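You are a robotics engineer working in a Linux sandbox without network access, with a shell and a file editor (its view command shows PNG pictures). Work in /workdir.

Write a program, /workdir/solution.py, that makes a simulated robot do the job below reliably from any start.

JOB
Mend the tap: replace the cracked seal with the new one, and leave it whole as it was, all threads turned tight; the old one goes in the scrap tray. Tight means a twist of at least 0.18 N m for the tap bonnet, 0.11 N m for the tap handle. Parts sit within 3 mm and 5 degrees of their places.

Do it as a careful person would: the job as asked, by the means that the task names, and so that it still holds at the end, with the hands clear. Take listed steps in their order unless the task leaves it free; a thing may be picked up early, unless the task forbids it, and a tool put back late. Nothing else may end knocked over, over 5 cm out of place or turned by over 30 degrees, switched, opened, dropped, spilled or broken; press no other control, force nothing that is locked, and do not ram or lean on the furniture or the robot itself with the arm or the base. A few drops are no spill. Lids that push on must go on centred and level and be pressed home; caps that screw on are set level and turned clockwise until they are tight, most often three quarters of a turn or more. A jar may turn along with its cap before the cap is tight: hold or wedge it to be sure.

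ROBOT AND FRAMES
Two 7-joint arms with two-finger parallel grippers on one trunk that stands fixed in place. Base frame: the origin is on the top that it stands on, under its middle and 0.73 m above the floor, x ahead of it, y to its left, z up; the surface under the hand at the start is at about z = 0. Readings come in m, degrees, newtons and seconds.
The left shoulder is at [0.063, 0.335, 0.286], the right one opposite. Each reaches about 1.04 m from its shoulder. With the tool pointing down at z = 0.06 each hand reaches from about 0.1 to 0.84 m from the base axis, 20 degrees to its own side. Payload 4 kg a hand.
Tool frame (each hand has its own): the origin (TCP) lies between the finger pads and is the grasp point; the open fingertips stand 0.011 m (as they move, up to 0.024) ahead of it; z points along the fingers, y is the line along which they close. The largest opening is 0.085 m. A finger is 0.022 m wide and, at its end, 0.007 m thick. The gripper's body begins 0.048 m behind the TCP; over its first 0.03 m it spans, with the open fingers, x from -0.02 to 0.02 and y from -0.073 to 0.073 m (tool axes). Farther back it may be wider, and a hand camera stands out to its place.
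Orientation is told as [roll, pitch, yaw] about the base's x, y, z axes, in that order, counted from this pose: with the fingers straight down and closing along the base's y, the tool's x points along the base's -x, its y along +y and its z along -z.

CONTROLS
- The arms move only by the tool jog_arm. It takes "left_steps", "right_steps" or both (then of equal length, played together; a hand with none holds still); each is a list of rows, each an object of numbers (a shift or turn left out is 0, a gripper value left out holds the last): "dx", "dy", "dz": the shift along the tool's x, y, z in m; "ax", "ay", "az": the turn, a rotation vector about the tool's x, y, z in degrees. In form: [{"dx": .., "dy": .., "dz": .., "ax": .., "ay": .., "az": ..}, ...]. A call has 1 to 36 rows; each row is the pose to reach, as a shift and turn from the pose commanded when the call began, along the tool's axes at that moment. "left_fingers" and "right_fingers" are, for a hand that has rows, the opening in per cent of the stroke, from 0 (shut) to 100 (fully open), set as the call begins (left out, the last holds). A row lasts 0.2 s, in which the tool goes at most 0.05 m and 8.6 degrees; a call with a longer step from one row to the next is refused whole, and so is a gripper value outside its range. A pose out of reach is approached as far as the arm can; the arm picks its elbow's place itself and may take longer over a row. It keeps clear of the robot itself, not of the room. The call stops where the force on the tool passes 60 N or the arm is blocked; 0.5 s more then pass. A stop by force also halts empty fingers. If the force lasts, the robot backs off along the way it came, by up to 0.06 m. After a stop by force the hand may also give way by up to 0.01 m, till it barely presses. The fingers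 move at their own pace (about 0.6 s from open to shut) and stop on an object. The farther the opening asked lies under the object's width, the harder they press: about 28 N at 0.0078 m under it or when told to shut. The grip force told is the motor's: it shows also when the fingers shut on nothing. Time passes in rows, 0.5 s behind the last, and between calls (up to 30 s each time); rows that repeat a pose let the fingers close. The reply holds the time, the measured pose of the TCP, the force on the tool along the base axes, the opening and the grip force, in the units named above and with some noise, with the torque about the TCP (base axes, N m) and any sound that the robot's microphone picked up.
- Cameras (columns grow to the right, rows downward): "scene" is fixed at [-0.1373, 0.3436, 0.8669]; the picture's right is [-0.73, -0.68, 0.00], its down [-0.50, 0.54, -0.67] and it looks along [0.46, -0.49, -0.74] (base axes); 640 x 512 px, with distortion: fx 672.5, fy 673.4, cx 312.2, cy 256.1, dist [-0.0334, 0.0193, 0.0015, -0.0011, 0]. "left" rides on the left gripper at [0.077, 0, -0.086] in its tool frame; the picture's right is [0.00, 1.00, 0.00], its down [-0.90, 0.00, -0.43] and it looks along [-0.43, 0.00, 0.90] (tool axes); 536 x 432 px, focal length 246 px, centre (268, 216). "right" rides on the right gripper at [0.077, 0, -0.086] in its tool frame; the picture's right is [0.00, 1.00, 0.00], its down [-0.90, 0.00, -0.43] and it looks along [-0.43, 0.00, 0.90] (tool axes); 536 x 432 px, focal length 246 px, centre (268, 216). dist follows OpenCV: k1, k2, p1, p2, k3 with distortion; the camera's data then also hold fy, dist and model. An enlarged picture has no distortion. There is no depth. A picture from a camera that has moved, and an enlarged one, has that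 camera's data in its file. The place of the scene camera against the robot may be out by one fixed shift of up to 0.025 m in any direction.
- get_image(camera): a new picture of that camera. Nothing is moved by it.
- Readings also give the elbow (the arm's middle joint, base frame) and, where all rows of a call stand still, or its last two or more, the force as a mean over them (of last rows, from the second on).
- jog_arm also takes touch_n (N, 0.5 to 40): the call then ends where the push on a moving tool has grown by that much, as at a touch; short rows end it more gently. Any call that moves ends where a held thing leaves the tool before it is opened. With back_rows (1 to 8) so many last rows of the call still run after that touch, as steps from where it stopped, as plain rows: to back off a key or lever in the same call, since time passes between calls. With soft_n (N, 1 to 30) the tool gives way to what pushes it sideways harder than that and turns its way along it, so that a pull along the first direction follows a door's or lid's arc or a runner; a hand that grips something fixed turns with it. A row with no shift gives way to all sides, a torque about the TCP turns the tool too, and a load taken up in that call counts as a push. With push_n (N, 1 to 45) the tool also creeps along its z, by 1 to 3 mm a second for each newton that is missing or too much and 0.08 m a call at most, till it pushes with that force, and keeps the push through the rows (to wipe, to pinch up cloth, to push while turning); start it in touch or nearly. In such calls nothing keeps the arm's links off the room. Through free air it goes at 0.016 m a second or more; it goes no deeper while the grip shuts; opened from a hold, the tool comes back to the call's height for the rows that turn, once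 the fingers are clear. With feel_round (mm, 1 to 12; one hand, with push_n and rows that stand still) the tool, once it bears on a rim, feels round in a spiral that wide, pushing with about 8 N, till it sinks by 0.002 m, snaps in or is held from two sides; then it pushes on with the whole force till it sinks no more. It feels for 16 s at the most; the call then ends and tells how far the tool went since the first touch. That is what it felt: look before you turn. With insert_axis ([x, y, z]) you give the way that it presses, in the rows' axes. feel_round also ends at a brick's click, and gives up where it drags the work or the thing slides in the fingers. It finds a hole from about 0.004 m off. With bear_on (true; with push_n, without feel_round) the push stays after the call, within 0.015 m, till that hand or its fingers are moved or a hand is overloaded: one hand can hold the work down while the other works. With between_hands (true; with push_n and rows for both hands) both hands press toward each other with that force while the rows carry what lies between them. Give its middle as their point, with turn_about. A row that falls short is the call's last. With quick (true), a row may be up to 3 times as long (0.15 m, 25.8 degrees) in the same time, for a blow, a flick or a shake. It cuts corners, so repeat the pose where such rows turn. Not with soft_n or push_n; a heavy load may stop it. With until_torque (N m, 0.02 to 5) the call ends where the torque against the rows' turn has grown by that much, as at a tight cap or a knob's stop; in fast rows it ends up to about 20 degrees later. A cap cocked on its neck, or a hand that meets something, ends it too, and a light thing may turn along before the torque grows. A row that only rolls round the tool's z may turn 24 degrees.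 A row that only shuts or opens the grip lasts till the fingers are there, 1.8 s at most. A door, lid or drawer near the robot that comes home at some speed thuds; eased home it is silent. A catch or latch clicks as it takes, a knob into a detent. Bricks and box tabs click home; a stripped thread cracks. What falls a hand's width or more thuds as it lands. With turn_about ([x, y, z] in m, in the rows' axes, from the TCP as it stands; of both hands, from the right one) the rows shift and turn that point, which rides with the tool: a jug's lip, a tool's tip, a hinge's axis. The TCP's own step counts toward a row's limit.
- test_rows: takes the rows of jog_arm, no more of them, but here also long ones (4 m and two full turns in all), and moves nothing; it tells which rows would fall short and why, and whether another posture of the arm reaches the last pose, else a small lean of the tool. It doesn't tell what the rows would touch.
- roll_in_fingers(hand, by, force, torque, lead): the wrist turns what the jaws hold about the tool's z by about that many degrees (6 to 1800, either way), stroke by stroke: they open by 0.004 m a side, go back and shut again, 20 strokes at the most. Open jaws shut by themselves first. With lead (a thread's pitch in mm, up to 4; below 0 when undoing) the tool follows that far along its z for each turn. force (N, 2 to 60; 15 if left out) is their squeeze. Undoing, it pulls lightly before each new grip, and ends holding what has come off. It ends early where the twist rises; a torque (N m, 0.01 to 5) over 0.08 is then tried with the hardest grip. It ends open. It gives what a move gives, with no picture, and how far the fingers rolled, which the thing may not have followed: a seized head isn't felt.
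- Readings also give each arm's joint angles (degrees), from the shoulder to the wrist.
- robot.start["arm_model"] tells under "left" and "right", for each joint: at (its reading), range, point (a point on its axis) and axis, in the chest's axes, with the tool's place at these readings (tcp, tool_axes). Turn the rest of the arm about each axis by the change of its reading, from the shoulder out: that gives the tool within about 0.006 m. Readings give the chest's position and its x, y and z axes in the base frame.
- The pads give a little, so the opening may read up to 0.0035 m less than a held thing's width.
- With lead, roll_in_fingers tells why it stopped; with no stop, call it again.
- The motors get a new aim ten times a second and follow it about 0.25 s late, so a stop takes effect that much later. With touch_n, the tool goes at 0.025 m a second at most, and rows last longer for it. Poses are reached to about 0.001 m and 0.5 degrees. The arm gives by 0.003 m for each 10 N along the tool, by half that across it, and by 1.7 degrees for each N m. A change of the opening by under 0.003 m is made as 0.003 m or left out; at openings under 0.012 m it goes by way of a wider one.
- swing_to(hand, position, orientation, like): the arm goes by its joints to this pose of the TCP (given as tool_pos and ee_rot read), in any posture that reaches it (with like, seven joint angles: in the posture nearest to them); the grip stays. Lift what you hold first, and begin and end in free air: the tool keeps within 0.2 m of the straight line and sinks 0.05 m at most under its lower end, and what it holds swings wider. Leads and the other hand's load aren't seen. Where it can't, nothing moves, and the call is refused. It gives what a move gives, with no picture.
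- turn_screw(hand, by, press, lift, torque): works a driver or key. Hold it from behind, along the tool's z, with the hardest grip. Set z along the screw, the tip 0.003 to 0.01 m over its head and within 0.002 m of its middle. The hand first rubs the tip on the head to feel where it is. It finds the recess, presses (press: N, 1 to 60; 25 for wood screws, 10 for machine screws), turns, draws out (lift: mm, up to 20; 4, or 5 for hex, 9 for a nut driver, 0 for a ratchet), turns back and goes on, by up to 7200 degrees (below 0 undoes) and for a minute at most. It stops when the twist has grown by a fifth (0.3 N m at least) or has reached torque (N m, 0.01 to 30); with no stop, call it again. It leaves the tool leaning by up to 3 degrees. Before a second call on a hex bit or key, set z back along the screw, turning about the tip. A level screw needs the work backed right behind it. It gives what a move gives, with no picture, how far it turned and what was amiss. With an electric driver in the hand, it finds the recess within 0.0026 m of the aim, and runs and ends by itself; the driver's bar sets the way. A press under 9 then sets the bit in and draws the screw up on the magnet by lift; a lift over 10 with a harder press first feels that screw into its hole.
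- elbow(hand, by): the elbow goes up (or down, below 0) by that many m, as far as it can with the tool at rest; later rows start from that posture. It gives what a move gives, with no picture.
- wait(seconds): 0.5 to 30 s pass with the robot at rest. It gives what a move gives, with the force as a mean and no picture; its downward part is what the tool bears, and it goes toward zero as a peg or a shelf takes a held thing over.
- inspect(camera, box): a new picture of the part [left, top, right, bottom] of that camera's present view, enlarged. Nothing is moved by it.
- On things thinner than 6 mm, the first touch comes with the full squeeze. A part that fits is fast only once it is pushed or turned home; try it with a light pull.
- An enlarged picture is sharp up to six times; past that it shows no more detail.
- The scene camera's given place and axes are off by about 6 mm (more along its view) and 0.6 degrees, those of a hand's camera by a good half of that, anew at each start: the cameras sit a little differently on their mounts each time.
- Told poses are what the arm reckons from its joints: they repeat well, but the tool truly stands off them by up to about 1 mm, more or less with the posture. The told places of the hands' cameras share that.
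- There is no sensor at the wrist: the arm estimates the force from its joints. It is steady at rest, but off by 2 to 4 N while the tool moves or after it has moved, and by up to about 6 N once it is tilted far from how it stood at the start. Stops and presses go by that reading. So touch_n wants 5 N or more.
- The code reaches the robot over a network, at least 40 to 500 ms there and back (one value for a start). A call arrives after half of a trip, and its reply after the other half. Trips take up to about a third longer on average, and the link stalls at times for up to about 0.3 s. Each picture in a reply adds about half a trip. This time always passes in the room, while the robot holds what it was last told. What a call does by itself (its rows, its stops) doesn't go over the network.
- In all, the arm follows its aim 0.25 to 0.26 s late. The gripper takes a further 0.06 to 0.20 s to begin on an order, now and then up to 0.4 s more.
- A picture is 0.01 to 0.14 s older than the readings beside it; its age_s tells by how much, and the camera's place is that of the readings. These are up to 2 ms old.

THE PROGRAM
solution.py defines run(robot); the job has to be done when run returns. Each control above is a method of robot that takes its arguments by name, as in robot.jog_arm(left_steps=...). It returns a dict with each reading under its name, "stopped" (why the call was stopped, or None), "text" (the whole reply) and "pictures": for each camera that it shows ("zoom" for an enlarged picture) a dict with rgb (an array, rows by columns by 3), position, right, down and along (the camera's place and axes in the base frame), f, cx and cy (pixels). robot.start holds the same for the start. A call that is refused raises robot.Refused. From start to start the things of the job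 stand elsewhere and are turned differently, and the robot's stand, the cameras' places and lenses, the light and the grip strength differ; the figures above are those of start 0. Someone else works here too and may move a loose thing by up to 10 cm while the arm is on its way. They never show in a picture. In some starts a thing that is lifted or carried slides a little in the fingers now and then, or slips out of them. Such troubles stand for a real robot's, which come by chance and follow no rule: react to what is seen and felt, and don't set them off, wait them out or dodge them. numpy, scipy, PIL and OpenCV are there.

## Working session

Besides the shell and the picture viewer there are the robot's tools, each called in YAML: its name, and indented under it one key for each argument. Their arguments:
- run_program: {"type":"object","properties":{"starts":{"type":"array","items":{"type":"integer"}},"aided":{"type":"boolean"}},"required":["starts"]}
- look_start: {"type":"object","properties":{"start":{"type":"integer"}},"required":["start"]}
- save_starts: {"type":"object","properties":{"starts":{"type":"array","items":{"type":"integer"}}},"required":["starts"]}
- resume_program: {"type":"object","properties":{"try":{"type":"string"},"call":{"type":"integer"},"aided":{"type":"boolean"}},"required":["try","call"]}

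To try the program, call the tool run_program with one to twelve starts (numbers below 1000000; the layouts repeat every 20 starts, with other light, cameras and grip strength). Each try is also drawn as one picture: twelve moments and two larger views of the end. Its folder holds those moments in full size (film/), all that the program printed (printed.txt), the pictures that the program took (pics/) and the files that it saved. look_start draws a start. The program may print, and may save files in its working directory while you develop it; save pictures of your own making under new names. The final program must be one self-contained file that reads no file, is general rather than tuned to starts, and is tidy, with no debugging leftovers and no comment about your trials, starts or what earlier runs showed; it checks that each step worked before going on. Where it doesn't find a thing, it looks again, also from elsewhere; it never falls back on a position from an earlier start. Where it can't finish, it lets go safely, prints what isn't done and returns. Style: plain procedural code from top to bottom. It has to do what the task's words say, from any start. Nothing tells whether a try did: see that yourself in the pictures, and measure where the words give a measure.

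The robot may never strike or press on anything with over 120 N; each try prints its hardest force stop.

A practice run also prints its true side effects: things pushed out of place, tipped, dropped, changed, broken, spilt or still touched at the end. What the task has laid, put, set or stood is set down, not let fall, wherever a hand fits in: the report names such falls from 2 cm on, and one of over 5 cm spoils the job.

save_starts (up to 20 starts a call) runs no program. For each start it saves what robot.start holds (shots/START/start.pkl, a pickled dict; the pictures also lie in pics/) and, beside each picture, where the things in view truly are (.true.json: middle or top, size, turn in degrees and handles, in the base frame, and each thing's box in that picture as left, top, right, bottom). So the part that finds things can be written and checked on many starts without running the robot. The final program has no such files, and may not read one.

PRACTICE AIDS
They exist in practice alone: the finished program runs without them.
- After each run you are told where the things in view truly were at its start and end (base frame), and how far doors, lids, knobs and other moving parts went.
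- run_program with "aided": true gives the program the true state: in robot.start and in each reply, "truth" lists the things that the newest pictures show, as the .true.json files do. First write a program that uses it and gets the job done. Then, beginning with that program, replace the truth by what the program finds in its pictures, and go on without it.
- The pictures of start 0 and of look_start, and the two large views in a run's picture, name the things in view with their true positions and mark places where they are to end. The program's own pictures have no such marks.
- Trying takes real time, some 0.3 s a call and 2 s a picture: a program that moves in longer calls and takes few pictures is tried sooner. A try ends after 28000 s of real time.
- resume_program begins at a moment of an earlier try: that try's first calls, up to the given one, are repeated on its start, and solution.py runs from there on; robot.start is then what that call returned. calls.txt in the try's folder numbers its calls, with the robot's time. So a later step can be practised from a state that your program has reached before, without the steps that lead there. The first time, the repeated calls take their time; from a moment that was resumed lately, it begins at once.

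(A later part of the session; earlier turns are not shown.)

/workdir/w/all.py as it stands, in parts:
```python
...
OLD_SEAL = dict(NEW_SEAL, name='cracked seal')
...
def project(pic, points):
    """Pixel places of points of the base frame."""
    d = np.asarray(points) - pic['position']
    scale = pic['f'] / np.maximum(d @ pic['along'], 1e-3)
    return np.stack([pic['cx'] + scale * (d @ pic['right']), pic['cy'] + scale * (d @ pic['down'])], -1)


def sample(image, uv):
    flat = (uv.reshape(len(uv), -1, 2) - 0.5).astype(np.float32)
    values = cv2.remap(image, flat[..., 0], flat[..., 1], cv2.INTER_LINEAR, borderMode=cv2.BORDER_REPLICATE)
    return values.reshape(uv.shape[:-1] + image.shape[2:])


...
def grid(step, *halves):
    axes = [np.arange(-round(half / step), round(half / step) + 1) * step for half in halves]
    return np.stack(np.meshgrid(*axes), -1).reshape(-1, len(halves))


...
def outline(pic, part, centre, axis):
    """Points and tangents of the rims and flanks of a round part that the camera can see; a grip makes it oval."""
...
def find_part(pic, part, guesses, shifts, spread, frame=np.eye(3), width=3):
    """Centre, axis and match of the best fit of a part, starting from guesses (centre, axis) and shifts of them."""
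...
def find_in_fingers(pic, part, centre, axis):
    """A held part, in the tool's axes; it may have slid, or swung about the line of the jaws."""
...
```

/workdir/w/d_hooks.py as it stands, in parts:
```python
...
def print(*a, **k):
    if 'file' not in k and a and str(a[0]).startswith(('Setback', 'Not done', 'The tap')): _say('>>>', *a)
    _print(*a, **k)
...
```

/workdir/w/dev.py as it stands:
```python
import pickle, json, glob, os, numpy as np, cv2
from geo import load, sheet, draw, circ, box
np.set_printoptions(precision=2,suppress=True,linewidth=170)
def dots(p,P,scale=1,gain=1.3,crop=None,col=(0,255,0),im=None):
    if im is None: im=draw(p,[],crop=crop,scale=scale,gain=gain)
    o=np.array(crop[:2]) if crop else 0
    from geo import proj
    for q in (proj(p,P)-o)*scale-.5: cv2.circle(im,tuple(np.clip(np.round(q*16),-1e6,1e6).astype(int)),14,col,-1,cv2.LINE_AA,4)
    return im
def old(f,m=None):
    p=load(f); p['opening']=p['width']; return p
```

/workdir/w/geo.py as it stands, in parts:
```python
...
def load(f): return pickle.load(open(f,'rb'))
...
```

```bash
cd /workdir/runs; awk '/STEP \[.cracked seal/{f=1} f' 064_start242/log.txt | grep -v "reach_rou\|set_finge" | cut -c1-215 | head -130
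```

```text
 334.2 #148 STEP ['cracked seal']
 334.2 #148 scrap ['cracked seal']
 334.2 #148 pick_up ['cracked seal']
 334.2 #149 plan left [120.0, -20.0, 112.0] [0.0, 0.0, 0.0] cost 1.6
 334.2 #150   jog l travel 12 [118.9, -19.7, 161.8] [-0.2, -0.2, -0.3] F [1.3, -0.8, 1.3] Tz -0.01 w 34.4 0.0 el 0.69  
 339.5 #151 see cracked seal match 0.83 [119.8, -20.4, 91.5] [0.01, 0.0, 1.0] moved [-0.1, -0.0, 0.0] err None 022_see_cracked_seal
 341.1 #153   jog l feel_to 10 [119.9, -19.3, 112.4] [-0.1, -0.2, 0.3] F [1.3, 0.3, 1.6] Tz 0.11 w 34.4 0.0 el 0.67  
 343.9 #154 see cracked seal match 0.81 [119.9, -20.5, 91.7] [0.01, 0.0, 1.0] moved [0.0, -0.1, 0.1] err None 023_see_cracked_seal
 345.5 #156   jog l feel_to 1 [119.4, -21.0, 112.8] [0.1, 0.1, 0.3] F [1.4, -0.6, 1.1] Tz 0.02 w 34.4 0.0 el 0.67  
 347.8 #158   jog l feel_to 11 [119.6, -20.7, 165.2] [0.2, 0.1, 0.2] F [-0.1, -0.1, 0.7] Tz -0.06 w 20.7 17.6 el 0.69  
 350.8 #159 held cracked seal match 0.83 [-0.4, -0.1, 19.3] [0.1, -0.3] was [-0.6, 0.0, 20.7] [-0.5, 0.3] err None 024_held_cracked_seal
 350.8 #160 plan left [182.0, -332.0, 29.0] [0.0, 0.1, 150.0] cost 1.3
 350.8 #161   jog l travel 29 [181.5, -331.6, 108.2] [-0.1, 0.4, 149.7] F [0.3, 0.1, 0.1] Tz 0.02 w 20.3 16.1 el 0.47  
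 361.0 #162 held cracked seal match 0.61 [5.9, -0.0, 11.7] [-26.6, 0.2] was [-0.4, 0.0, 19.3] [0.1, -0.3] err None 025_held_cracked_seal
 361.0 #163   jog l bring_ove 4 [181.1, -331.7, 104.6] [0.0, -14.5, 150.0] F [1.1, -0.7, -1.0] Tz 0.07 w 20.3 16.1 el 0.36  
 364.0 #164   jog l bring_ove 2 [181.3, -330.6, 105.4] [0.3, -15.1, 149.9] F [0.1, -1.5, -0.4] Tz 0.05 w 20.3 15.9 el 0.36  
 365.4 #165   jog l bring_ove 3 [180.6, -329.3, 104.1] [0.6, -15.9, 149.9] F [0.2, -0.5, 0.5] Tz -0.02 w 20.3 15.7 el 0.36  
 366.7 #166   jog l bring_ove 3 [180.1, -328.5, 104.1] [0.5, -16.0, 149.9] F [-0.1, -0.6, 0.4] Tz -0.02 w 20.3 15.6 el 0.36  
 368.0 #166 >>> Setback: the left arm did not get to where it was sent.
 368.0 #166 free_the_hand []
 368.0 #167   jog l feel_to 12 [179.3, -325.9, 128.8] [0.9, -16.0, 149.8] F [0.0, -0.3, -0.7] Tz -0.07 w 20.3 16.0 el 0.37  
 370.4 #168   jog l feel_to 17 [240.0, -265.8, 129.3] [1.0, -16.1, 149.8] F [-0.1, 0.2, 0.3] Tz 0.06 w 20.3 16.0 el 0.45  
 374.5 #169 held cracked seal match 0.56 [6.5, -0.6, 11.1] [-27.0, 1.8] was [5.9, 0.0, 11.7] [-26.6, 0.2] err None 026_held_cracked_seal
 374.5 #169 put_aside ['left', 'left']
 374.5 #169 peaks [([404.0, 22.0], 0.22), ([422.0, 70.0], 0.19), ([294.0, -36.0], 0.19), ([458.0, 34.0], 0.17), ([440.0, 118.0], 0.16), ([258.0, 88.0], 0.15)]
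 374.5 #170 plan left [440.0, 118.0, 26.0] [0.0, -28.2, 60.0] cost 6.2
 374.5 #171   jog l travel 4 [239.2, -264.2, 257.4] [1.2, -15.8, 149.9] F [0.3, -0.1, 0.2] Tz 0.02 w 20.3 16.1 el 0.47  
 383.2 #172   jog l travel 4 [232.4, -128.4, 260.7] [0.5, -12.2, 127.4] F [0.2, 0.0, 0.6] Tz 0.03 w 20.3 15.6 el 0.62  
 385.1 #173   jog l travel 4 [260.7, 9.8, 258.4] [0.3, -12.1, 98.5] F [-1.0, 0.1, 1.1] Tz -0.02 w 20.3 15.8 el 0.67  
 386.8 #174   jog l travel 4 [381.1, 82.0, 259.1] [0.4, -12.1, 72.9] F [1.0, 0.5, 1.4] Tz -0.04 w 20.3 15.9 el 0.67  
 388.5 #175   jog l travel 4 [441.1, 118.3, 257.9] [0.3, -22.7, 59.7] F [-1.6, 0.8, 1.3] Tz -0.07 w 20.3 16.2 el 0.67  
 390.0 #176   jog l travel 4 [440.0, 117.9, 158.3] [0.1, -28.0, 59.8] F [-0.3, 0.2, 1.9] Tz -0.01 w 20.3 15.9 el 0.63  
 391.5 #177   jog l travel 4 [440.1, 118.7, 58.3] [0.1, -28.1, 59.9] F [0.0, 0.1, 2.1] Tz -0.13 w 20.3 16.0 el 0.59  
 393.1 #178 held cracked seal match 0.72 [0.5, 0.8, 17.0] [-0.3, 0.3] was [6.5, 0.0, 11.1] [-27.0, 1.8] err None 027_held_cracked_seal
 393.1 #179   jog l bring_ove 4 [440.7, 118.3, 63.2] [0.0, -0.4, 59.8] F [-0.4, -0.4, 1.3] Tz 0.01 w 20.3 15.6 el 0.6  
 395.6 #180   jog l bring_ove 1 [440.4, 118.2, 62.9] [0.0, -0.4, 59.8] F [-0.6, -0.5, 1.3] Tz 0.03 w 20.3 15.6 el 0.6  
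 396.5 #181 held cracked seal match 0.79 [0.6, 0.7, 17.3] [-0.0, -0.1] was [0.5, 0.0, 17.0] [-0.3, 0.3] err None 028_held_cracked_seal
 396.5 #182   jog l bring_ove 2 [440.4, 118.1, 63.0] [0.2, 0.0, 60.3] F [-0.2, 0.2, 1.3] Tz -0.03 w 20.3 16.1 el 0.6  
 398.1 #183   jog l feel_to 14 [440.1, 118.1, 24.2] [0.1, 0.0, 60.3] F [-1.0, 0.0, 5.2] Tz 0.07 w 20.3 15.8 el 0.58  
 403.0 #185   jog l set_down 3 [440.2, 118.5, 73.3] [0.0, -0.1, 60.0] F [1.1, -0.2, -0.3] Tz -0.07 w 33.6 0.1 el 0.61  
 404.4 #186 see cracked seal match 0.95 [440.0, 118.9, 5.6] [-0.0, -0.0, 1.0] moved [-0.0, 0.9, 0.1] err None 029_see_cracked_seal
 404.4 #186 look_for ['cracked seal']
 404.4 #187   jog l overlook 12 [351.2, 249.9, 382.9] [0.0, 24.0, 11.4] F [0.8, 0.2, -0.6] Tz -0.02 w 59.7 0.0 el 0.66  
 408.0 #188 wide 030_wide_left
 408.0 #189   jog r overlook 16 [352.0, -149.8, 384.3] [-0.1, 24.2, -5.9] F [1.1, -0.3, 0.1] Tz 0.03 w 60.0 0.0 el 0.68  
 412.5 #190 wide 031_wide_right
 412.5 #191   jog l overlook 5 [389.3, 249.8, 419.7] [0.1, 0.2, 11.2] F [1.0, 0.0, 1.0] Tz 0.06 w 59.7 0.1 el 0.69  
 414.6 #192 wide 032_wide_left
 414.6 #193   jog r overlook 5 [390.6, -149.8, 420.5] [0.1, 0.1, -6.0] F [0.3, 0.3, -0.5] Tz -0.15 w 60.0 0.1 el 0.7  
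 416.8 #194 wide 033_wide_right
 416.8 #195   jog r travel 14 [278.4, -550.4, 419.9] [0.1, 0.2, -100.4] F [-0.2, -1.9, -1.2] Tz 0.01 w 60.0 0.1 el 0.71  
 420.9 #196   jog l travel 10 [200.6, 99.7, 379.1] [0.0, 24.0, 0.0] F [0.7, 0.3, -1.2] Tz 0.13 w 59.7 0.1 el 0.69  
 423.7 #197 wide 034_wide_left
 423.7 #198   jog l travel 17 [279.1, 550.4, 419.5] [-0.2, 0.2, 100.1] F [1.2, 0.8, 1.2] Tz -0.03 w 59.7 0.1 el 0.64  
 428.6 #199    swing_to left [0.05, 0.33, 0.71] [279.6, 549.9, 420.0] [-56.6, -0.1, -11.2, 85.9, -0.1, 94.1, 125.6] 
 434.4 #200   jog r travel 17 [198.7, -99.4, 378.9] [-0.1, 23.8, 0.3] F [1.3, -0.7, 0.2] Tz -0.04 w 60.0 0.2 el 0.7  
 438.6 #201 wide 035_wide_right
 438.6 #201 peaks [([438.0, 118.0], 0.7), ([336.0, 44.0], 0.38), ([362.0, 148.0], 0.12), ([328.0, 14.0], 0.11)]
 438.6 #201 identify ['cracked seal']
 438.6 #202 plan right [438.0, 118.0, 130.0] [0.0, 0.0, 0.0] cost 0.0
 438.6 #203   jog r travel 14 [436.8, 117.0, 128.0] [-0.1, 0.6, 0.0] F [0.3, -1.3, -0.6] Tz -0.01 w 60.0 0.1 el 0.56  
 444.7 #204 see cracked seal match 0.96 [441.2, 118.9, 5.5] [-0.0, 0.0, 1.0] moved [3.2, 0.9, 0.0] err None 036_see_cracked_seal
 444.7 #204 see cracked seal match 0.46 [438.8, 119.5, 10.5] [0.13, 0.99, -0.0] moved [0.8, 1.5, -0.0] err None 037_see_cracked_seal
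 444.7 #204 see cracked seal match 0.98 [441.0, 118.9, 6.3] [-0.01, 0.0, 1.0] moved [-0.3, -0.0, 0.7] err None 038_see_cracked_seal
 444.7 #205 plan right [438.0, 118.0, 130.0] [0.0, 0.0, -60.0] cost 0.4
 444.7 #206   jog r travel 10 [437.5, 117.9, 131.0] [0.1, 0.0, -60.1] F [0.4, -0.8, 1.0] Tz -0.11 w 60.4 0.1 el 0.57  
 449.7 #207 see cracked seal match 0.93 [441.2, 118.1, 5.5] [-0.0, 0.0, 1.0] moved [3.2, 0.1, 0.0] err None 039_see_cracked_seal
 449.7 #207 see cracked seal match 0.51 [443.8, 124.2, 10.5] [0.36, 0.93, 0.0] moved [5.8, 6.2, 0.0] err None 040_see_cracked_seal
 449.7 #207 see cracked seal match 0.94 [441.1, 118.2, 5.8] [-0.0, 0.01, 1.0] moved [-0.0, 0.1, 0.3] err None 041_see_cracked_seal
 449.7 #208 plan right [438.0, 118.0, 130.0] [0.0, 0.0, -120.0] cost 0.8
 449.7 #209   jog r travel 9 [438.1, 117.8, 130.7] [0.1, 0.2, -120.0] F [0.7, -0.9, 0.2] Tz 0.03 w 60.0 0.0 el 0.58  
 454.6 #210 see cracked seal match 0.94 [440.2, 118.3, 5.5] [-0.0, 0.0, 1.0] moved [2.2, 0.3, 0.0] err None 042_see_cracked_seal
 454.6 #210 see cracked seal match 0.50 [444.9, 124.2, 10.5] [0.15, 0.99, -0.0] moved [6.9, 6.2, 0.0] err None 043_see_cracked_seal
 454.6 #210 see cracked seal match 0.95 [440.2, 118.3, 5.6] [-0.0, 0.01, 1.0] moved [0.0, 0.0, 0.1] err None 044_see_cracked_seal
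 454.6 #210 see cracked seal match 0.98 [441.2, 118.9, 5.6] [-0.01, 0.0, 1.0] moved [0.0, -0.0, 0.0] err None 045_see_cracked_seal
 454.6 #210 see cracked seal match 0.94 [441.2, 118.1, 5.5] [-0.0, 0.0, 1.0] moved [-0.1, -0.8, 0.0] err None 046_see_cracked_seal
 454.6 #210 see cracked seal match 0.95 [440.2, 118.3, 5.5] [-0.0, 0.0, 1.0] moved [-1.0, -0.6, 0.0] err None 047_see_cracked_seal
 454.6 #210 see cracked seal match 0.46 [438.6, 119.5, 10.5] [0.13, 0.99, -0.0] moved [-0.2, -0.0, -0.0] err None 048_see_cracked_seal
 454.6 #210 see cracked seal match 0.39 [440.1, 119.7, 10.5] [0.01, 1.0, 0.0] moved [1.3, 0.1, 0.0] err None 049_see_cracked_seal
 454.6 #210 see cracked seal match 0.35 [441.1, 121.4, 10.5] [0.15, 0.99, -0.0] moved [2.3, 1.9, 0.0] err None 050_see_cracked_seal
 454.6 #210 see cracked seal match 0.98 [441.2, 118.9, 5.5] [-0.01, 0.0, 1.0] moved [0.1, 0.8, 0.0] err None 051_see_cracked_seal
 454.6 #210 see cracked seal match 0.95 [441.2, 118.1, 5.5] [-0.0, 0.01, 1.0] moved [0.0, -0.0, 0.0] err None 052_see_cracked_seal
 454.6 #210 see cracked seal match 0.95 [440.2, 118.3, 5.5] [-0.0, 0.01, 1.0] moved [-1.0, 0.2, 0.0] err None 053_see_cracked_seal
 454.6 #210 see cracked seal match 0.43 [443.0, 122.0, 10.5] [0.34, 0.94, 0.0] moved [-0.8, -2.2, 0.0] err None 054_see_cracked_seal
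 454.6 #210 see cracked seal match 0.51 [443.7, 124.3, 10.5] [0.34, 0.94, 0.0] moved [-0.0, 0.1, 0.0] err None 055_see_cracked_seal
 454.6 #210 see cracked seal match 0.41 [443.7, 124.6, 10.5] [0.46, 0.89, 0.0] moved [-0.1, 0.4, -0.0] err None 056_see_cracked_seal
 454.6 #210 see cracked seal match 0.98 [441.2, 118.9, 5.5] [-0.0, 0.0, 1.0] moved [1.0, 0.6, 0.0] err None 057_see_cracked_seal
 454.6 #210 see cracked seal match 0.94 [441.2, 118.1, 5.5] [-0.0, 0.01, 1.0] moved [1.0, -0.2, 0.0] err None 058_see_cracked_seal
 454.6 #210 see cracked seal match 0.94 [440.2, 118.3, 5.5] [-0.0, 0.0, 1.0] moved [0.0, -0.0, 0.0] err None 059_see_cracked_seal
 454.6 #210 see cracked seal match 0.27 [445.4, 125.0, 10.5] [0.05, 1.0, -0.0] moved [0.5, 0.8, 0.0] err None 060_see_cracked_seal
 454.6 #210 see cracked seal match 0.44 [444.7, 123.7, 10.5] [0.19, 0.98, -0.0] moved [-0.2, -0.4, -0.0] err None 061_see_cracked_seal
 454.6 #210 see cracked seal match 0.52 [445.0, 124.2, 10.5] [0.15, 0.99, -0.0] moved [0.0, 0.0, 0.0] err None 062_see_cracked_seal
 454.6 #210 scrap ['cracked seal']
 454.6 #210 pick_up ['cracked seal']
 454.6 #211   jog r travel 23 [277.2, -550.0, 419.6] [0.1, 0.0, -100.0] F [1.4, -1.1, 0.7] Tz -0.08 w 60.0 0.0 el 0.71  
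 463.9 #212 plan left [441.0, 118.0, 27.0] [0.0, 0.0, 30.0] cost 0.9
 463.9 #213   jog l travel 16 [442.1, 118.4, 75.8] [0.2, 0.3, 30.2] F [0.5, 0.2, 0.7] Tz -0.03 w 33.6 0.0 el 0.61  
 468.3 #214 see cracked seal match 0.94 [440.3, 118.9, 5.6] [-0.0, -0.0, 1.0] moved [-0.8, 0.8, 0.1] err None 063_see_cracked_seal
 470.0 #216   jog l feel_to 10 [440.9, 119.3, 26.6] [0.1, 0.3, 30.3] F [-0.4, -0.1, 1.6] Tz 0.14 w 33.6 0.0 el 0.58  
 472.7 #217 see cracked seal match 0.84 [440.3, 119.0, 5.8] [-0.0, -0.0, 1.0] moved [0.0, 0.1, 0.2] err None 064_see_cracked_seal
 474.2 #219   jog l feel_to 1 [441.0, 119.2, 26.9] [0.2, -0.2, 29.8] F [-0.3, 0.1, 1.5] Tz 0.09 w 33.6 0.1 el 0.59  
 476.4 #221   jog l feel_to 8 [440.6, 119.0, 66.5] [0.2, -0.3, 29.8] F [-0.3, 0.8, 1.0] Tz 0.02 w 18.8 6.2 el 0.6  
 478.8 #222 held cracked seal match 0.87 [1.0, 0.3, 20.7] [-0.8, 0.3] was [0.8, 0.0, 21.2] [-0.1, 0.1] err None 065_held_cracked_seal
 478.8 #223 plan left [181.0, -332.0, 30.0] [0.0, -0.8, 150.0] cost 1.2
 478.8 #224   jog l travel 31 [181.7, -331.4, 109.9] [0.1, -0.5, 150.0] F [-0.2, -0.1, 0.5] Tz -0.01 w 18.8 6.4 el 0.49  
 491.2 #225 held cracked seal match 0.61 [7.7, 0.3, 9.8] [-15.7, -1.7] was [1.0, 0.0, 20.7] [-0.8, 0.3] err None 066_held_cracked_seal
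 491.2 #226   jog l bring_ove 4 [178.1, -329.2, 101.5] [0.2, -15.6, 150.1] F [0.8, -0.3, 1.5] Tz 0.1 w 18.8 6.0 el 0.37  
 494.2 #227 held cracked seal match 0.62 [6.6, -0.1, 13.9] [-27.1, -2.2] was [7.7, 0.0, 9.8] [-15.7, -1.7] err None 067_held_cracked_seal
 494.2 #228   jog l bring_ove 3 [177.9, -327.9, 101.7] [0.1, -16.1, 150.1] F [0.7, -0.8, 1.0] Tz 0.13 w 18.8 6.0 el 0.36  
 496.1 #229   jog l bring_ove 3 [178.1, -327.8, 101.5] [0.1, -16.1, 150.1] F [0.7, -0.8, 1.0] Tz 0.13 w 18.8 6.0 el 0.36  
 497.1 #230   jog l bring_ove 3 [177.7, -327.1, 101.6] [0.4, -16.7, 150.1] F [0.8, -0.5, 0.9] Tz 0.02 w 18.8 6.2 el 0.36  
 498.1 #230 >>> Setback: the left arm did not get to where it was sent.
 498.1 #230 free_the_hand []
 498.1 #231   jog l feel_to 12 [176.4, -324.9, 130.5] [0.5, -16.0, 150.1] F [-0.7, 0.0, -0.7] Tz -0.04 w 18.8 6.2 el 0.37  
 503.2 #232   jog l feel_to 17 [236.8, -264.9, 130.7] [0.5, -16.3, 150.1] F [0.0, -0.8, 0.3] Tz -0.02 w 18.8 5.6 el 0.48  
 507.4 #233 held cracked seal match 0.64 [5.8, 0.3, 12.7] [-47.8, -1.8] was [6.6, 0.0, 13.9] [-27.1, -2.2] err None 068_held_cracked_seal
 507.4 #233 put_aside ['left', 'left']
 507.4 #233 peaks [([404.0, 22.0], 0.22), ([422.0, 70.0], 0.19), ([294.0, -36.0], 0.19), ([458.0, 34.0], 0.17), ([440.0, 118.0], 0.16), ([258.0, 88.0], 0.15)]
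 507.4 #234 plan left [407.0, 33.0, 26.0] [0.0, 33.4, 75.0] cost 27.1
 507.4 #235   jog l travel 4 [236.5, -263.5, 257.4] [0.9, -16.1, 149.9] F [1.0, 0.6, 0.6] Tz 0.04 w 18.8 6.0 el 0.47  
 516.0 #236   jog l travel 4 [223.5, -145.8, 257.6] [0.4, -6.2, 131.4] F [0.6, -0.6, 0.3] Tz 0.0 w 18.8 6.0 el 0.64  
 518.0 #237   jog l travel 4 [247.5, -32.9, 257.5] [0.4, 1.9, 106.1] F [0.8, -0.1, 0.2] Tz -0.05 w 18.8 6.6 el 0.69  
 519.6 #238   jog l travel 4 [376.2, 19.9, 257.6] [0.2, 10.3, 81.3] F [0.7, -1.2, 1.6] Tz 0.05 w 18.8 6.1 el 0.67  
 521.3 #239   jog l travel 4 [407.0, 33.0, 257.7] [0.0, 33.4, 75.0] F [0.9, 0.3, -0.2] Tz -0.01 w 18.8 6.4 el 0.63  
 522.9 #240   jog l travel 4 [406.5, 33.3, 97.9] [0.1, 33.4, 75.1] F [0.9, 0.1, -0.3] Tz -0.04 w 18.8 6.4 el 0.56  
 524.5 #241   jog l travel 2 [407.3, 33.6, 57.4] [0.1, 33.4, 75.1] F [1.7, -0.3, -0.1] Tz -0.04 w 18.8 6.6 el 0.54  
 525.7 #242 held cracked seal match 0.56 [-0.1, -0.1, 24.8] [-25.0, -1.4] was [5.8, 0.0, 12.7] [-47.8, -1.8] err None 069_held_cracked_seal
 525.7 #242 >>> Setback: the part has swung too far in the fingers.
 525.7 #242 free_the_hand []
 525.7 #243   jog l feel_to 12 [407.9, 33.7, 118.0] [0.0, 33.4, 75.1] F [0.2, 0.7, 0.4] Tz -0.02 w 18.8 6.2 el 0.57  
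```

View /workdir/runs/064_start242/film.png

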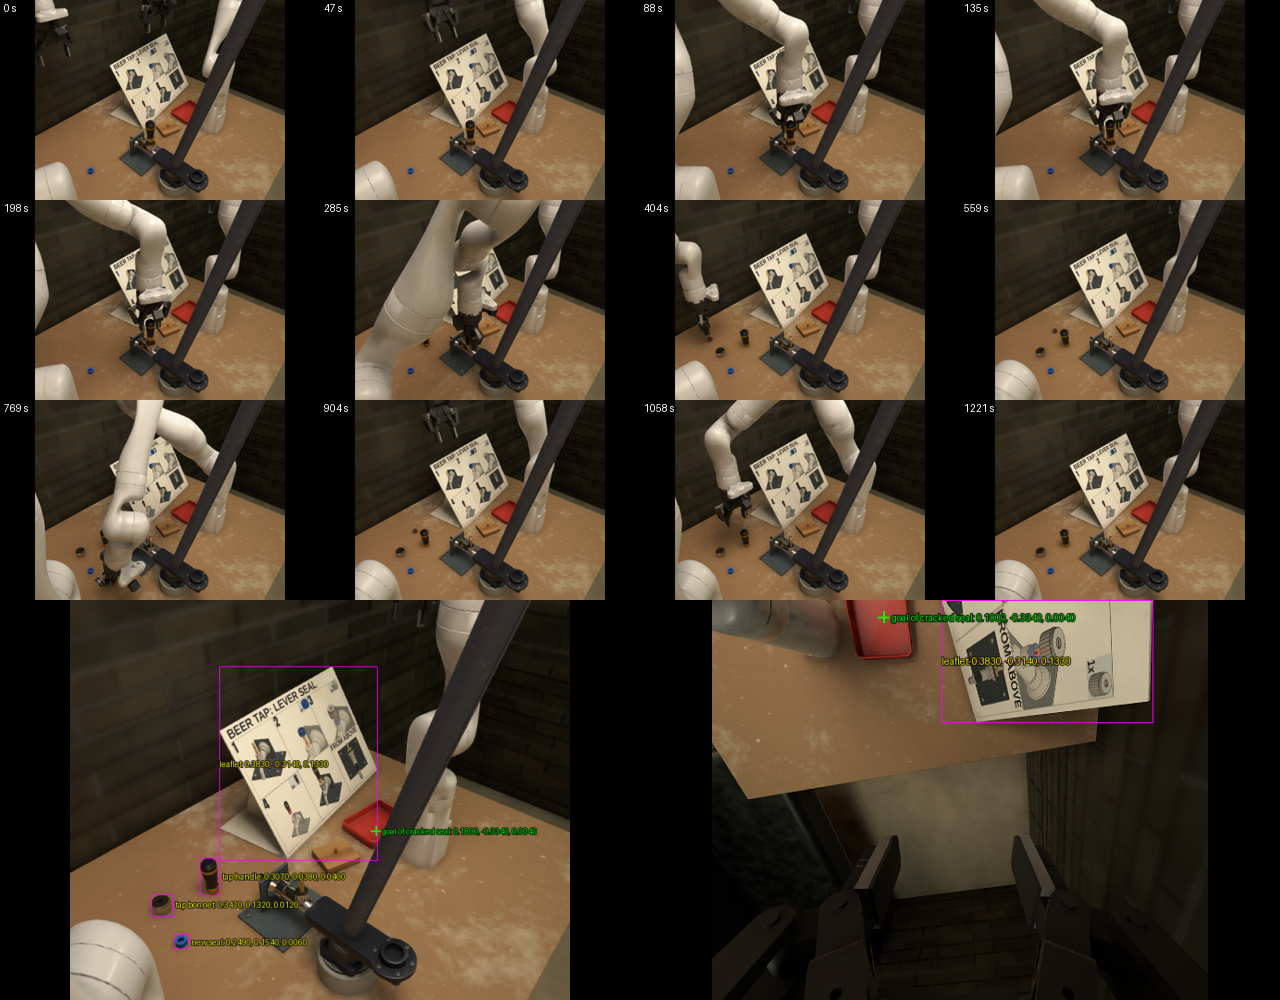

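```bash
cd /workdir/w; cat show.py; R=../runs/064_start242; python3 show.py 3 $R/024_held*.pkl $R/025_held*.pkl $R/026_held*.pkl $R/027_held*.pkl $R/066_held*.pkl $R/068_held*.pkl $R/069_held*.pkl $R/070_held*.pkl $R/071_held*.pkl; awk '/STEP \[.cracked seal/{f=1} f' $R/log.txt | grep "held\|>>>\|plan\|in_tray\|peaks" | cut -c1-190 | tail -n +22
```

```text
import sys; exec(open('/workdir/w/p_head.py').read()); exec(open('/workdir/w/v_core.py').read())
from dev import *
P={p['name']:p for p in PARTS}
ims=[]
for f in sys.argv[2:]:
    p=load(f); im=None
    if 'fit' in p:
        c,a=p['fit'][:2]
        if 'held' in f: c,a=p['tool'][0]+p['tool'][1]@c,p['tool'][1]@a
        im=dots(p,outline(p,P[p['part']],c,a)[0])
    else: im=draw(p,[],scale=1,gain=1.2)
    cv2.putText(im,f.split('runs/')[-1][:-4]+(' %.2f'%p['fit'][2] if 'fit' in p and len(p['fit'])>2 else ''),(4,14),0,.5,(255,255,0),1,cv2.LINE_AA); ims.append(im)
sheet(ims,int(sys.argv[1]))
 507.4 #233 peaks [([404.0, 22.0], 0.22), ([422.0, 70.0], 0.19), ([294.0, -36.0], 0.19), ([458.0, 34.0], 0.17), ([440.0, 118.0], 0.16), ([258.0, 88.0], 0.15)]
 507.4 #234 plan left [407.0, 33.0, 26.0] [0.0, 33.4, 75.0] cost 27.1
 525.7 #242 held cracked seal match 0.56 [-0.1, -0.1, 24.8] [-25.0, -1.4] was [5.8, 0.0, 12.7] [-47.8, -1.8] err None 069_held_cracked_seal
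 525.7 #242 >>> Setback: the part has swung too far in the fingers.
 530.7 #245 held cracked seal match 0.80 [1.2, 0.8, 21.8] [-3.0, -0.7] was [-0.1, 0.0, 24.8] [-25.0, -1.4] err None 070_held_cracked_seal
 530.7 #245 peaks [([404.0, 22.0], 0.22), ([422.0, 70.0], 0.19), ([294.0, -36.0], 0.19), ([458.0, 34.0], 0.17), ([440.0, 118.0], 0.16), ([258.0, 88.0], 0.15)]
 530.7 #246 plan left [404.0, 22.0, 27.0] [0.0, -3.0, 30.0] cost 0.6
 541.2 #252 held cracked seal match 0.92 [1.1, -0.0, 21.5] [-2.2, 0.1] was [1.2, 0.0, 21.8] [-3.0, -0.7] err None 071_held_cracked_seal
 583.1 #272 peaks [([404.0, 24.0], 0.71), ([336.0, 42.0], 0.44), ([318.0, 66.0], 0.12), ([366.0, 134.0], 0.11)]
 583.1 #273 plan right [404.0, 24.0, 130.0] [0.0, 0.0, 0.0] cost 0.5
 589.9 #276 plan right [404.0, 24.0, 130.0] [0.0, 0.0, -60.0] cost 0.4
 596.6 #279 plan right [404.0, 24.0, 130.0] [0.0, 0.0, -120.0] cost 0.8
 616.7 #284 plan left [406.0, 22.0, 27.0] [0.0, 0.0, 30.0] cost 1.2
 627.4 #289 >>> Setback: the cracked seal is not where it should be.
 664.7 #305 peaks [([344.0, -24.0], 0.57), ([336.0, 42.0], 0.44), ([318.0, 66.0], 0.12), ([362.0, 148.0], 0.1)]
 664.7 #306 plan right [344.0, -24.0, 130.0] [0.0, 0.0, -45.0] cost 4.1
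 671.3 #309 plan right [344.0, -24.0, 130.0] [0.0, 0.0, -60.0] cost 3.1
 677.1 #312 plan right [344.0, -24.0, 130.0] [0.0, 0.0, -90.0] cost 4.0
 682.8 #315 plan right [342.0, -17.0, 29.0] [0.0, -20.0, -75.0] cost 11.0
 700.8 #325 held cracked seal match 0.71 [-0.1, -0.3, 25.2] [-16.3, 0.8] was [0.8, -0.0, 24.0] [-19.9, 0.0] err None 143_held_cracked_seal
 700.8 #326 plan right [186.0, -318.0, 30.0] [0.0, -36.5, -105.0] cost 25.5
 712.6 #333 held cracked seal match 0.74 [-1.1, -0.1, 25.9] [-15.1, 0.5] was [-0.1, 0.0, 25.2] [-16.3, 0.8] err None 144_held_cracked_seal
 714.7 #335 held cracked seal match 0.72 [-0.3, -0.1, 24.9] [-16.2, 0.9] was [-1.1, 0.0, 25.9] [-15.1, 0.5] err None 145_held_cracked_seal
 716.3 #337 held cracked seal match 0.73 [-0.5, -0.1, 25.0] [-15.8, 0.8] was [-0.3, 0.0, 24.9] [-16.2, 0.9] err None 146_held_cracked_seal
 717.8 #339 in_tray False [182.0, -332.4, 9.5]
 739.4 #353 plan right [187.0, -318.0, 30.0] [0.0, -36.0, -105.0] cost 24.3
 747.6 #359 held cracked seal match 0.81 [1.1, -0.2, 25.0] [-19.9, -0.1] was [-0.5, 0.0, 25.0] [-15.8, 0.8] err None 152_held_cracked_seal
 747.6 #359 >>> Setback: the part has swung too far in the fingers.
 752.8 #362 held cracked seal match 0.75 [1.8, -0.3, 24.5] [-20.1, -0.3] was [1.1, 0.0, 25.0] [-19.9, -0.1] err None 153_held_cracked_seal
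 752.8 #362 peaks [([158.0, 132.0], 0.34), ([160.0, 182.0], 0.25), ([230.0, 244.0], 0.22), ([404.0, 22.0], 0.22), ([280.0, 242.0], 0.2), ([108.0, 136.0], 0.2)]
 752.8 #363 plan right [151.0, 132.0, 29.0] [0.0, -20.6, 0.0] cost 0.9
 763.4 #370 held cracked seal match 0.65 [2.8, 0.0, 24.4] [-18.8, 0.2] was [1.8, 0.0, 24.5] [-20.1, -0.3] err None 154_held_cracked_seal
 807.3 #391 peaks [([160.0, 130.0], 0.72), ([336.0, 42.0], 0.32), ([318.0, 66.0], 0.1), ([362.0, 148.0], 0.09)]
 807.3 #392 plan left [160.0, 130.0, 130.0] [0.0, 0.0, 0.0] cost 0.8
 812.7 #395 plan left [160.0, 130.0, 130.0] [0.0, 0.0, 60.0] cost 1.2
 817.7 #398 plan left [160.0, 130.0, 130.0] [0.0, 0.0, 120.0] cost 1.6
 822.8 #401 plan left [165.0, 132.0, 29.0] [0.0, 20.0, 0.0] cost 2.8
 842.2 #411 held cracked seal match 0.91 [-1.7, -0.1, 24.3] [19.6, -1.4] was [-1.0, 0.0, 24.1] [19.9, -0.0] err None 191_held_cracked_seal
 842.2 #412 plan left [184.0, -333.0, 34.0] [0.0, 0.1, 150.0] cost 5.2
 854.9 #415 held cracked seal match 0.57 [-12.7, 0.1, 34.5] [40.5, -2.2] was [-1.7, 0.0, 24.3] [19.6, -1.4] err None 192_held_cracked_seal
 859.9 #419 >>> Setback: the left arm did not get to where it was sent.
 865.0 #422 held cracked seal match 0.55 [-16.2, -0.0, 40.5] [34.0, -2.8] was [-12.7, 0.0, 34.5] [40.5, -2.2] err None 193_held_cracked_seal
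 865.0 #422 peaks [([404.0, 22.0], 0.22), ([422.0, 70.0], 0.19), ([294.0, -36.0], 0.19), ([458.0, 34.0], 0.17), ([440.0, 118.0], 0.16), ([258.0, 88.0], 0.15)]
 865.0 #423 plan left [407.0, 33.0, 48.0] [0.0, 36.5, 75.0] cost 3.3
 877.4 #430 held cracked seal match 0.84 [-1.6, 0.5, 26.0] [19.5, -0.9] was [-16.2, 0.0, 40.5] [34.0, -2.8] err None 194_held_cracked_seal
 880.0 #432 held cracked seal match 0.59 [-2.5, 0.9, 26.8] [19.1, -0.9] was [-1.6, 0.0, 26.0] [19.5, -0.9] err None 195_held_cracked_seal
 882.2 #434 held cracked seal match 0.90 [-1.6, 0.9, 25.8] [19.3, -0.7] was [-2.5, 0.0, 26.8] [19.1, -0.9] err None 196_held_cracked_seal
 924.2 #454 peaks [([404.0, 24.0], 0.71), ([336.0, 42.0], 0.44), ([318.0, 66.0], 0.13), ([366.0, 134.0], 0.11)]
 924.2 #455 plan right [404.0, 24.0, 130.0] [0.0, 0.0, 0.0] cost 0.5
 930.9 #458 plan right [404.0, 24.0, 130.0] [0.0, 0.0, -60.0] cost 0.4
 937.4 #461 plan right [404.0, 24.0, 130.0] [0.0, 0.0, -120.0] cost 0.8
 952.3 #465 plan left [405.0, 22.0, 27.0] [0.0, 0.0, 0.0] cost 1.9
 969.1 #475 held cracked seal match 0.86 [-0.7, -0.5, 21.8] [-0.4, 0.2] was [0.1, -0.0, 20.6] [0.2, -0.1] err None 233_held_cracked_seal
 969.1 #476 plan left [183.0, -333.0, 31.0] [0.0, -0.4, 150.0] cost 1.2
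 984.8 #479 held cracked seal match 0.61 [8.0, -0.2, 9.6] [-19.4, 0.4] was [-0.7, 0.0, 21.8] [-0.4, 0.2] err None 234_held_cracked_seal
 990.1 #482 >>> Setback: the left arm did not get to where it was sent.
 999.4 #485 held cracked seal match 0.56 [-1.7, -0.5, 18.8] [-40.4, 1.1] was [8.0, 0.0, 9.6] [-19.4, 0.4] err None 235_held_cracked_seal
 999.4 #485 peaks [([404.0, 22.0], 0.22), ([422.0, 70.0], 0.19), ([294.0, -36.0], 0.19), ([458.0, 34.0], 0.17), ([440.0, 118.0], 0.16), ([258.0, 88.0], 0.15)]
 999.4 #486 plan left [407.0, 34.0, 25.0] [0.0, 45.1, 75.0] cost 29.0
1013.0 #491   jog l travel 4 [406.2, 33.6, 264.4] [0.2, 29.3, 75.0] F [1.0, 1.2, 0.8] Tz -0.01 w 16.0 0.0 el 0.67 stopped in row 4 (left hand): the held thing left the tool; the commanded po
1014.5 #491 >>> Setback: the cracked seal has slipped out of the fingers.
1052.8 #511 peaks [([336.0, 42.0], 0.44), ([318.0, 66.0], 0.12), ([368.0, 120.0], 0.1), ([362.0, 150.0], 0.09)]
1052.8 #512 plan right [336.0, 42.0, 130.0] [0.0, 0.0, 0.0] cost 0.0
1058.4 #515 plan right [318.0, 66.0, 130.0] [0.0, 0.0, 0.0] cost 0.0
1062.0 #518 plan right [368.0, 120.0, 130.0] [0.0, 0.0, 0.0] cost 0.0
1065.7 #521 plan right [362.0, 150.0, 130.0] [0.0, 0.0, 0.0] cost 0.0
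1069.3 #524 plan right [406.0, 34.0, 130.0] [0.0, 0.0, 0.0] cost 0.1
1103.8 #540 peaks [([336.0, 38.0], 0.43), ([360.0, -68.0], 0.16), ([124.0, -16.0], 0.15), ([334.0, -84.0], 0.14)]
1103.8 #541 plan left [336.0, 38.0, 130.0] [0.0, 0.0, 30.0] cost 0.2
1115.5 #545 plan right [321.0, -29.0, 118.0] [0.0, -25.0, -45.0] cost 8.1
1122.7 #548 plan right [124.0, -16.0, 190.0] [0.0, 0.0, -30.0] cost 3.2
1128.0 #551 plan right [124.0, -16.0, 130.0] [0.0, 0.0, -90.0] cost 2.4
1133.7 #554 plan right [124.0, -16.0, 130.0] [0.0, 0.0, -135.0] cost 3.1
1139.2 #557 plan right [295.0, -45.0, 118.0] [0.0, -25.0, -45.0] cost 4.9
1148.0 #560 plan right [406.0, 34.0, 130.0] [0.0, 0.0, -30.0] cost 0.2
1185.5 #579 peaks [([336.0, 44.0], 0.42), ([204.0, -14.0], 0.15), ([80.0, 600.0], 0.14), ([124.0, -60.0], 0.12)]
1185.5 #580 plan left [336.0, 44.0, 130.0] [0.0, 0.0, 0.0] cost 0.9
1191.1 #583 plan left [204.0, -14.0, 190.0] [0.0, 0.0, -15.0] cost 3.5
1195.6 #586 plan left [204.0, -14.0, 130.0] [0.0, 0.0, 75.0] cost 2.9
1202.0 #589 plan left [204.0, -14.0, 130.0] [0.0, 0.0, 90.0] cost 2.0
1206.2 #592 plan left [80.0, 600.0, 130.0] [0.0, 0.0, 135.0] cost 5.0
1214.0 #595 plan left [80.0, 600.0, 130.0] [0.0, 0.0, 135.0] cost 3.5
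1217.1 #598 plan left [80.0, 600.0, 130.0] [0.0, 0.0, 135.0] cost 2.0
    before = state.get('held'); r = f(*a, **k)
    before = state.get('held'); r = f(*a, **k)
    before = state.get('held'); r = f(*a, **k)
```

View /workdir/w/m.png

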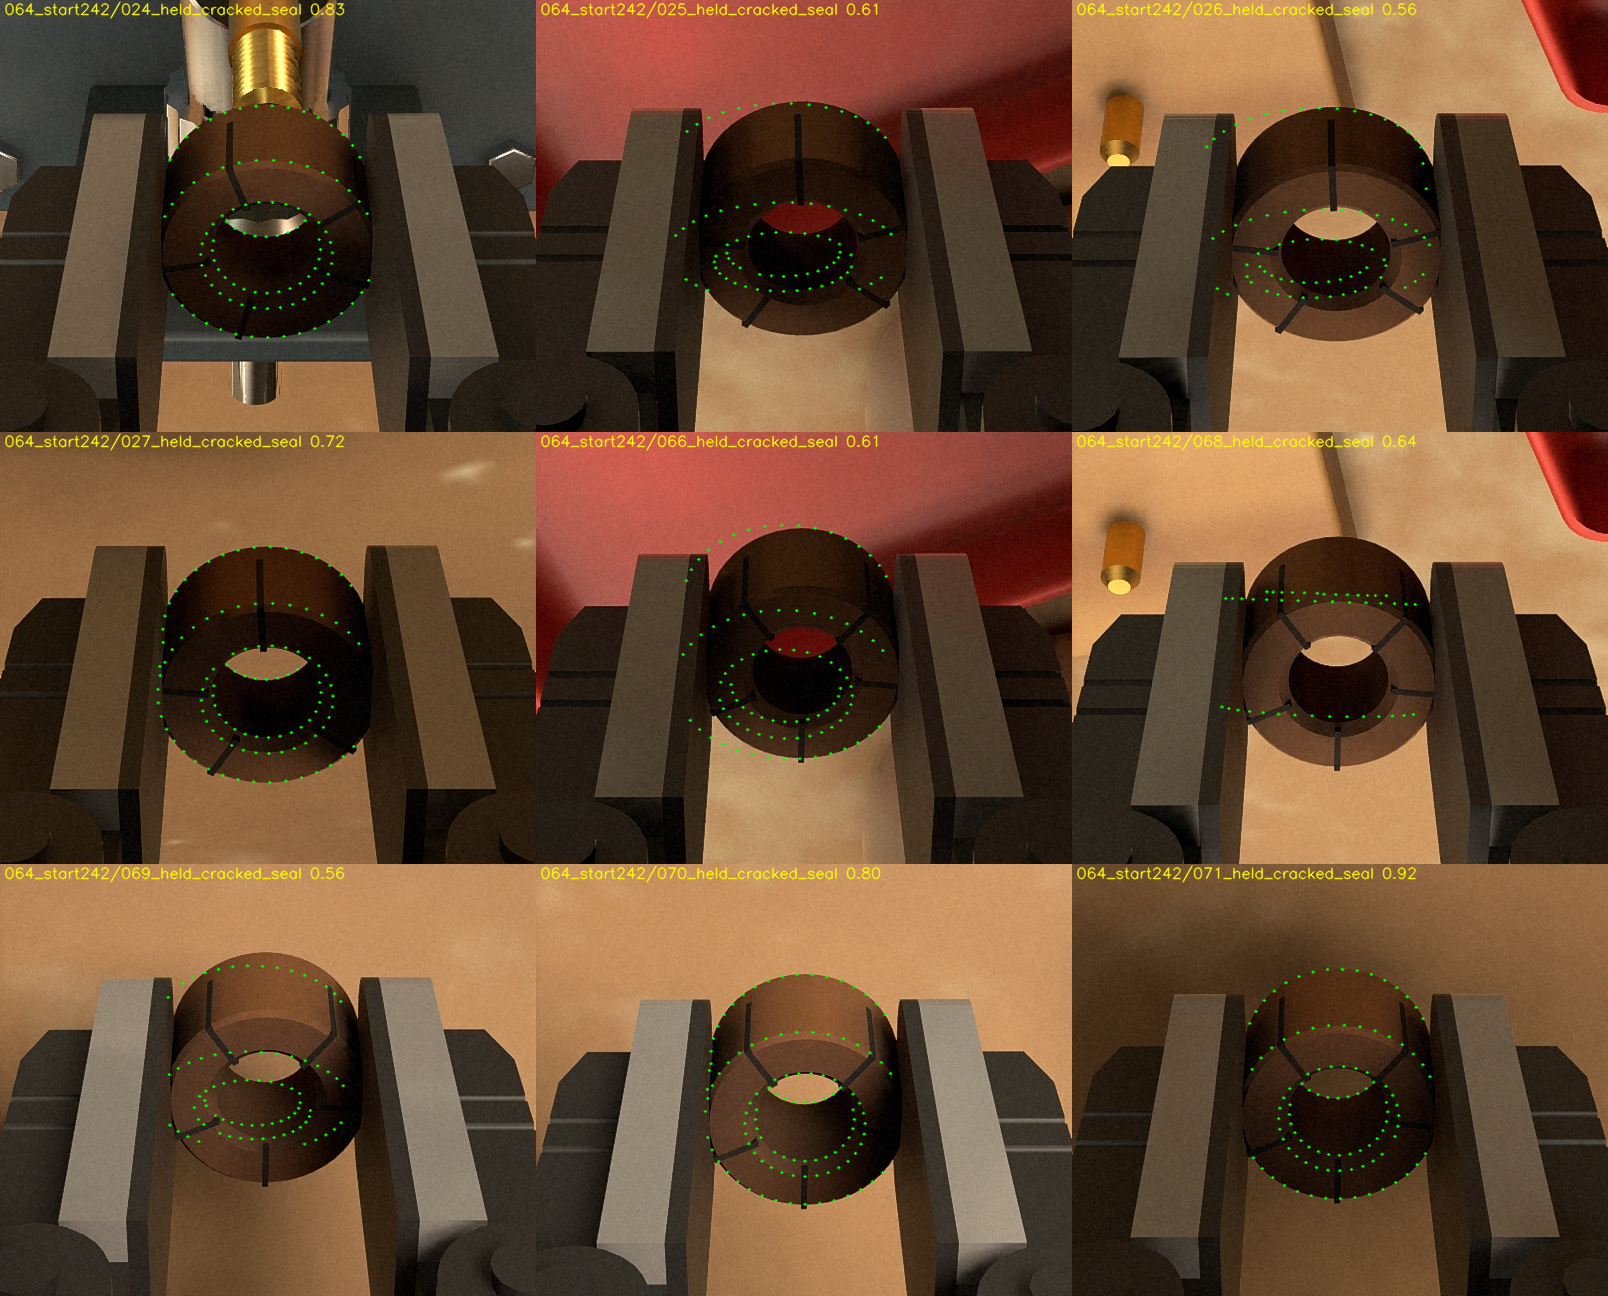

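```bash
cd /workdir/w; cat dev.py | head -30; cat > t64.py <<'E'
import sys,glob
from all import *
import all as A
from dev import load
def colour(pic,part,centre,axis):
    offsets = outline(pic, part, centre, axis)[0] - centre
    outer = offsets[np.argsort(np.linalg.norm(np.cross(offsets, axis), axis=1))[len(offsets) // 2:]]
    px=sample(pic['rgb'].astype(np.float32), project(pic, centre + 0.8 * outer)[None])[0]
    r,g,b=np.log(px+12).T
    return np.round([np.percentile(r-g,25),np.median(r-g),np.median(b-r)],2), np.median(px,0)
orig=A.has_its_colour
for n in ('024','025','026','066','068','069','192','193','234','235'):
    p=load(glob.glob(f'../runs/064_start242/{n}_held*')[0]); o,ax=p['tool']
    A.has_its_colour=lambda *a:True
    c,a,m=find_in_fingers(p,OLD_SEAL,*p['guess'])
    print(n,'guess',np.round(p['guess'][0]*1000,1),np.round(np.degrees(p['guess'][1][0])),'free fit',np.round(c*1000,1),np.round(np.degrees(a[0])),'%.2f'%m,colour(p,OLD_SEAL,o+ax@c,ax@a))
E
python3 t64.py
```

```text
import pickle, json, glob, os, numpy as np, cv2
from geo import load, sheet, draw, circ, box
np.set_printoptions(precision=2,suppress=True,linewidth=170)
def dots(p,P,scale=1,gain=1.3,crop=None,col=(0,255,0),im=None):
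    if im is None: im=draw(p,[],crop=crop,scale=scale,gain=gain)
    o=np.array(crop[:2]) if crop else 0
    from geo import proj
    for q in (proj(p,P)-o)*scale-.5: cv2.circle(im,tuple(np.clip(np.round(q*16),-1e6,1e6).astype(int)),14,col,-1,cv2.LINE_AA,4)
    return im
def old(f,m=None):
    p=load(f); p['opening']=p['width']; return p
024 guess [-0.6  0.  20.7] -1.0 free fit [-0.4 -0.1 19.3] 0.0 0.83 (array([ 0.36,  0.39, -0.76], dtype=float32), array([33.67, 20.28, 10.15], dtype=float32))
025 guess [-0.4  0.  19.3] 0.0 free fit [ 5.9 -0.  11.7] -27.0 0.61 (array([ 0.37,  0.41, -0.81], dtype=float32), array([27.28, 14.1 ,  5.79], dtype=float32))
026 guess [ 5.9  0.  11.7] -27.0 free fit [ 6.5 -0.6 11.1] -27.0 0.56 (array([ 0.34,  0.38, -0.72], dtype=float32), array([47.84, 32.54, 18.55], dtype=float32))
066 guess [ 1.   0.  20.7] -1.0 free fit [7.7 0.3 9.8] -16.0 0.61 (array([ 0.34,  0.39, -0.75], dtype=float32), array([31.51, 17.23,  7.24], dtype=float32))
068 guess [ 6.6  0.  13.9] -27.0 free fit [ 5.8  0.3 12.7] -48.0 0.64 (array([ 0.35,  0.38, -0.75], dtype=float32), array([34.75, 19.8 ,  8.43], dtype=float32))
069 guess [ 5.8  0.  12.7] -48.0 free fit [-0.1 -0.1 24.8] -25.0 0.56 (array([ 0.32,  0.36, -0.7 ], dtype=float32), array([67.21, 43.63, 28.15], dtype=float32))
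192 guess [-1.7  0.  24.3] 20.0 free fit [-12.7   0.1  34.5] 40.0 0.57 (array([ 0.32,  0.36, -0.68], dtype=float32), array([30.38, 16.31,  8.12], dtype=float32))
193 guess [-12.7   0.   34.5] 40.0 free fit [-16.2  -0.   40.5] 34.0 0.55 (array([ 0.26,  0.33, -0.6 ], dtype=float32), array([18.6 ,  9.75,  4.24], dtype=float32))
234 guess [-0.7  0.  21.8] -0.0 free fit [ 8.  -0.2  9.6] -19.0 0.61 (array([ 0.35,  0.38, -0.75], dtype=float32), array([34.71, 21.1 ,  9.14], dtype=float32))
235 guess [8.  0.  9.6] -19.0 free fit [-1.7 -0.5 18.8] -40.0 0.56 (array([ 0.34,  0.37, -0.73], dtype=float32), array([54.91, 33.71, 19.98], dtype=float32))
```

```bash
cd /workdir/w; cat > t65.py <<'E'
import sys,glob
from all import *
import all as A
from dev import load
for n in ('022','024','025','026','027','065','066','067','068','069','070','191','192','233','234'):
    p=load(glob.glob(f'../runs/064_start242/{n}_*')[0]); o,ax=p['tool']
    s=''
    if 'held' in glob.glob(f'../runs/064_start242/{n}_*')[0]:
        c0,a0=p['guess']
        f=find_part(p,OLD_SEAL,[(o+ax@c0,ax@a0)],grid(0.0006,0.002,0,0.002)@ax.T,[0.003, 0.001, 0.003, 0.03, 0.08, 0.03],ax)
        s='near %s %.2f'%(np.round((f[0]-o)@ax*1000,1),f[2])
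    print(n,np.round((p['position']-o)@ax*1000,2),np.round(p['along']@ax,4),p.get('age_s'),s)
print([k for k in p])
E
python3 t65.py; ls ../runs/064_start242/pics | head -5
```

```text
022 [ 80.55  -2.08 -90.84] [-0.43 -0.    0.9 ] 0.033 
024 [ 80.7   -2.1  -91.14] [-0.43 -0.    0.9 ] 0.039 near [-0.4 -0.1 19.3] 0.83
025 [ 80.51  -0.38 -91.04] [-0.43  0.    0.9 ] 0.022 near [ 0.6  0.1 17.2] 0.51
026 [ 80.18  -0.57 -90.28] [-0.43 -0.    0.9 ] 0.044 near [ 6.5 -0.6 11.1] 0.56
027 [ 81.31  -1.32 -91.22] [-0.43 -0.    0.9 ] 0.019 near [7.4 0.2 9.7] 0.52
065 [ 81.06  -1.69 -91.08] [-0.43 -0.    0.9 ] 0.043 near [ 1.   0.3 20.7] 0.87
066 [ 80.14  -0.37 -91.04] [-0.43  0.    0.9 ] 0.016 near [ 0.   0.3 22.1] 0.53
067 [ 80.18  -0.42 -90.65] [-0.43  0.    0.9 ] 0.032 near [8.2 0.1 9.7] 0.57
068 [ 80.15  -0.1  -91.04] [-0.43 -0.    0.9 ] 0.042 near [ 6.7  0.  13.5] 0.45
069 [ 81.48  -0.86 -90.47] [-0.43 -0.    0.9 ] 0.017 near [ 7.1  0.4 11.5] 0.42
070 [ 81.49  -1.18 -90.46] [-0.43 -0.    0.9 ] 0.013 near [-0.9 -0.1 25.9] 0.56
191 [ 80.84  -2.2  -90.52] [-0.43 -0.    0.9 ] 0.015 near [-1.7 -0.1 24.3] 0.91
192 [ 80.18  -0.52 -91.01] [-0.43  0.    0.9 ] 0.031 near [-2.8  0.3 25.4] 0.50
233 [ 80.85  -2.43 -90.47] [-0.43 -0.    0.9 ] 0.04 near [-0.7 -0.5 21.8] 0.86
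234 [ 80.76  -0.51 -90.78] [-0.43 -0.    0.9 ] 0.046 near [-2.1  0.3 23. ] 0.53
['position', 'right', 'down', 'along', 'f', 'cx', 'cy', 'age_s', 'rgb', 'tool', 'opening', 'truth', 'part', 'guess', 'fit', ('tones', 1.5), ('tones', 1.0)]
000_left.json
000_left.png
000_right.json
000_right.png
000_scene.json
```

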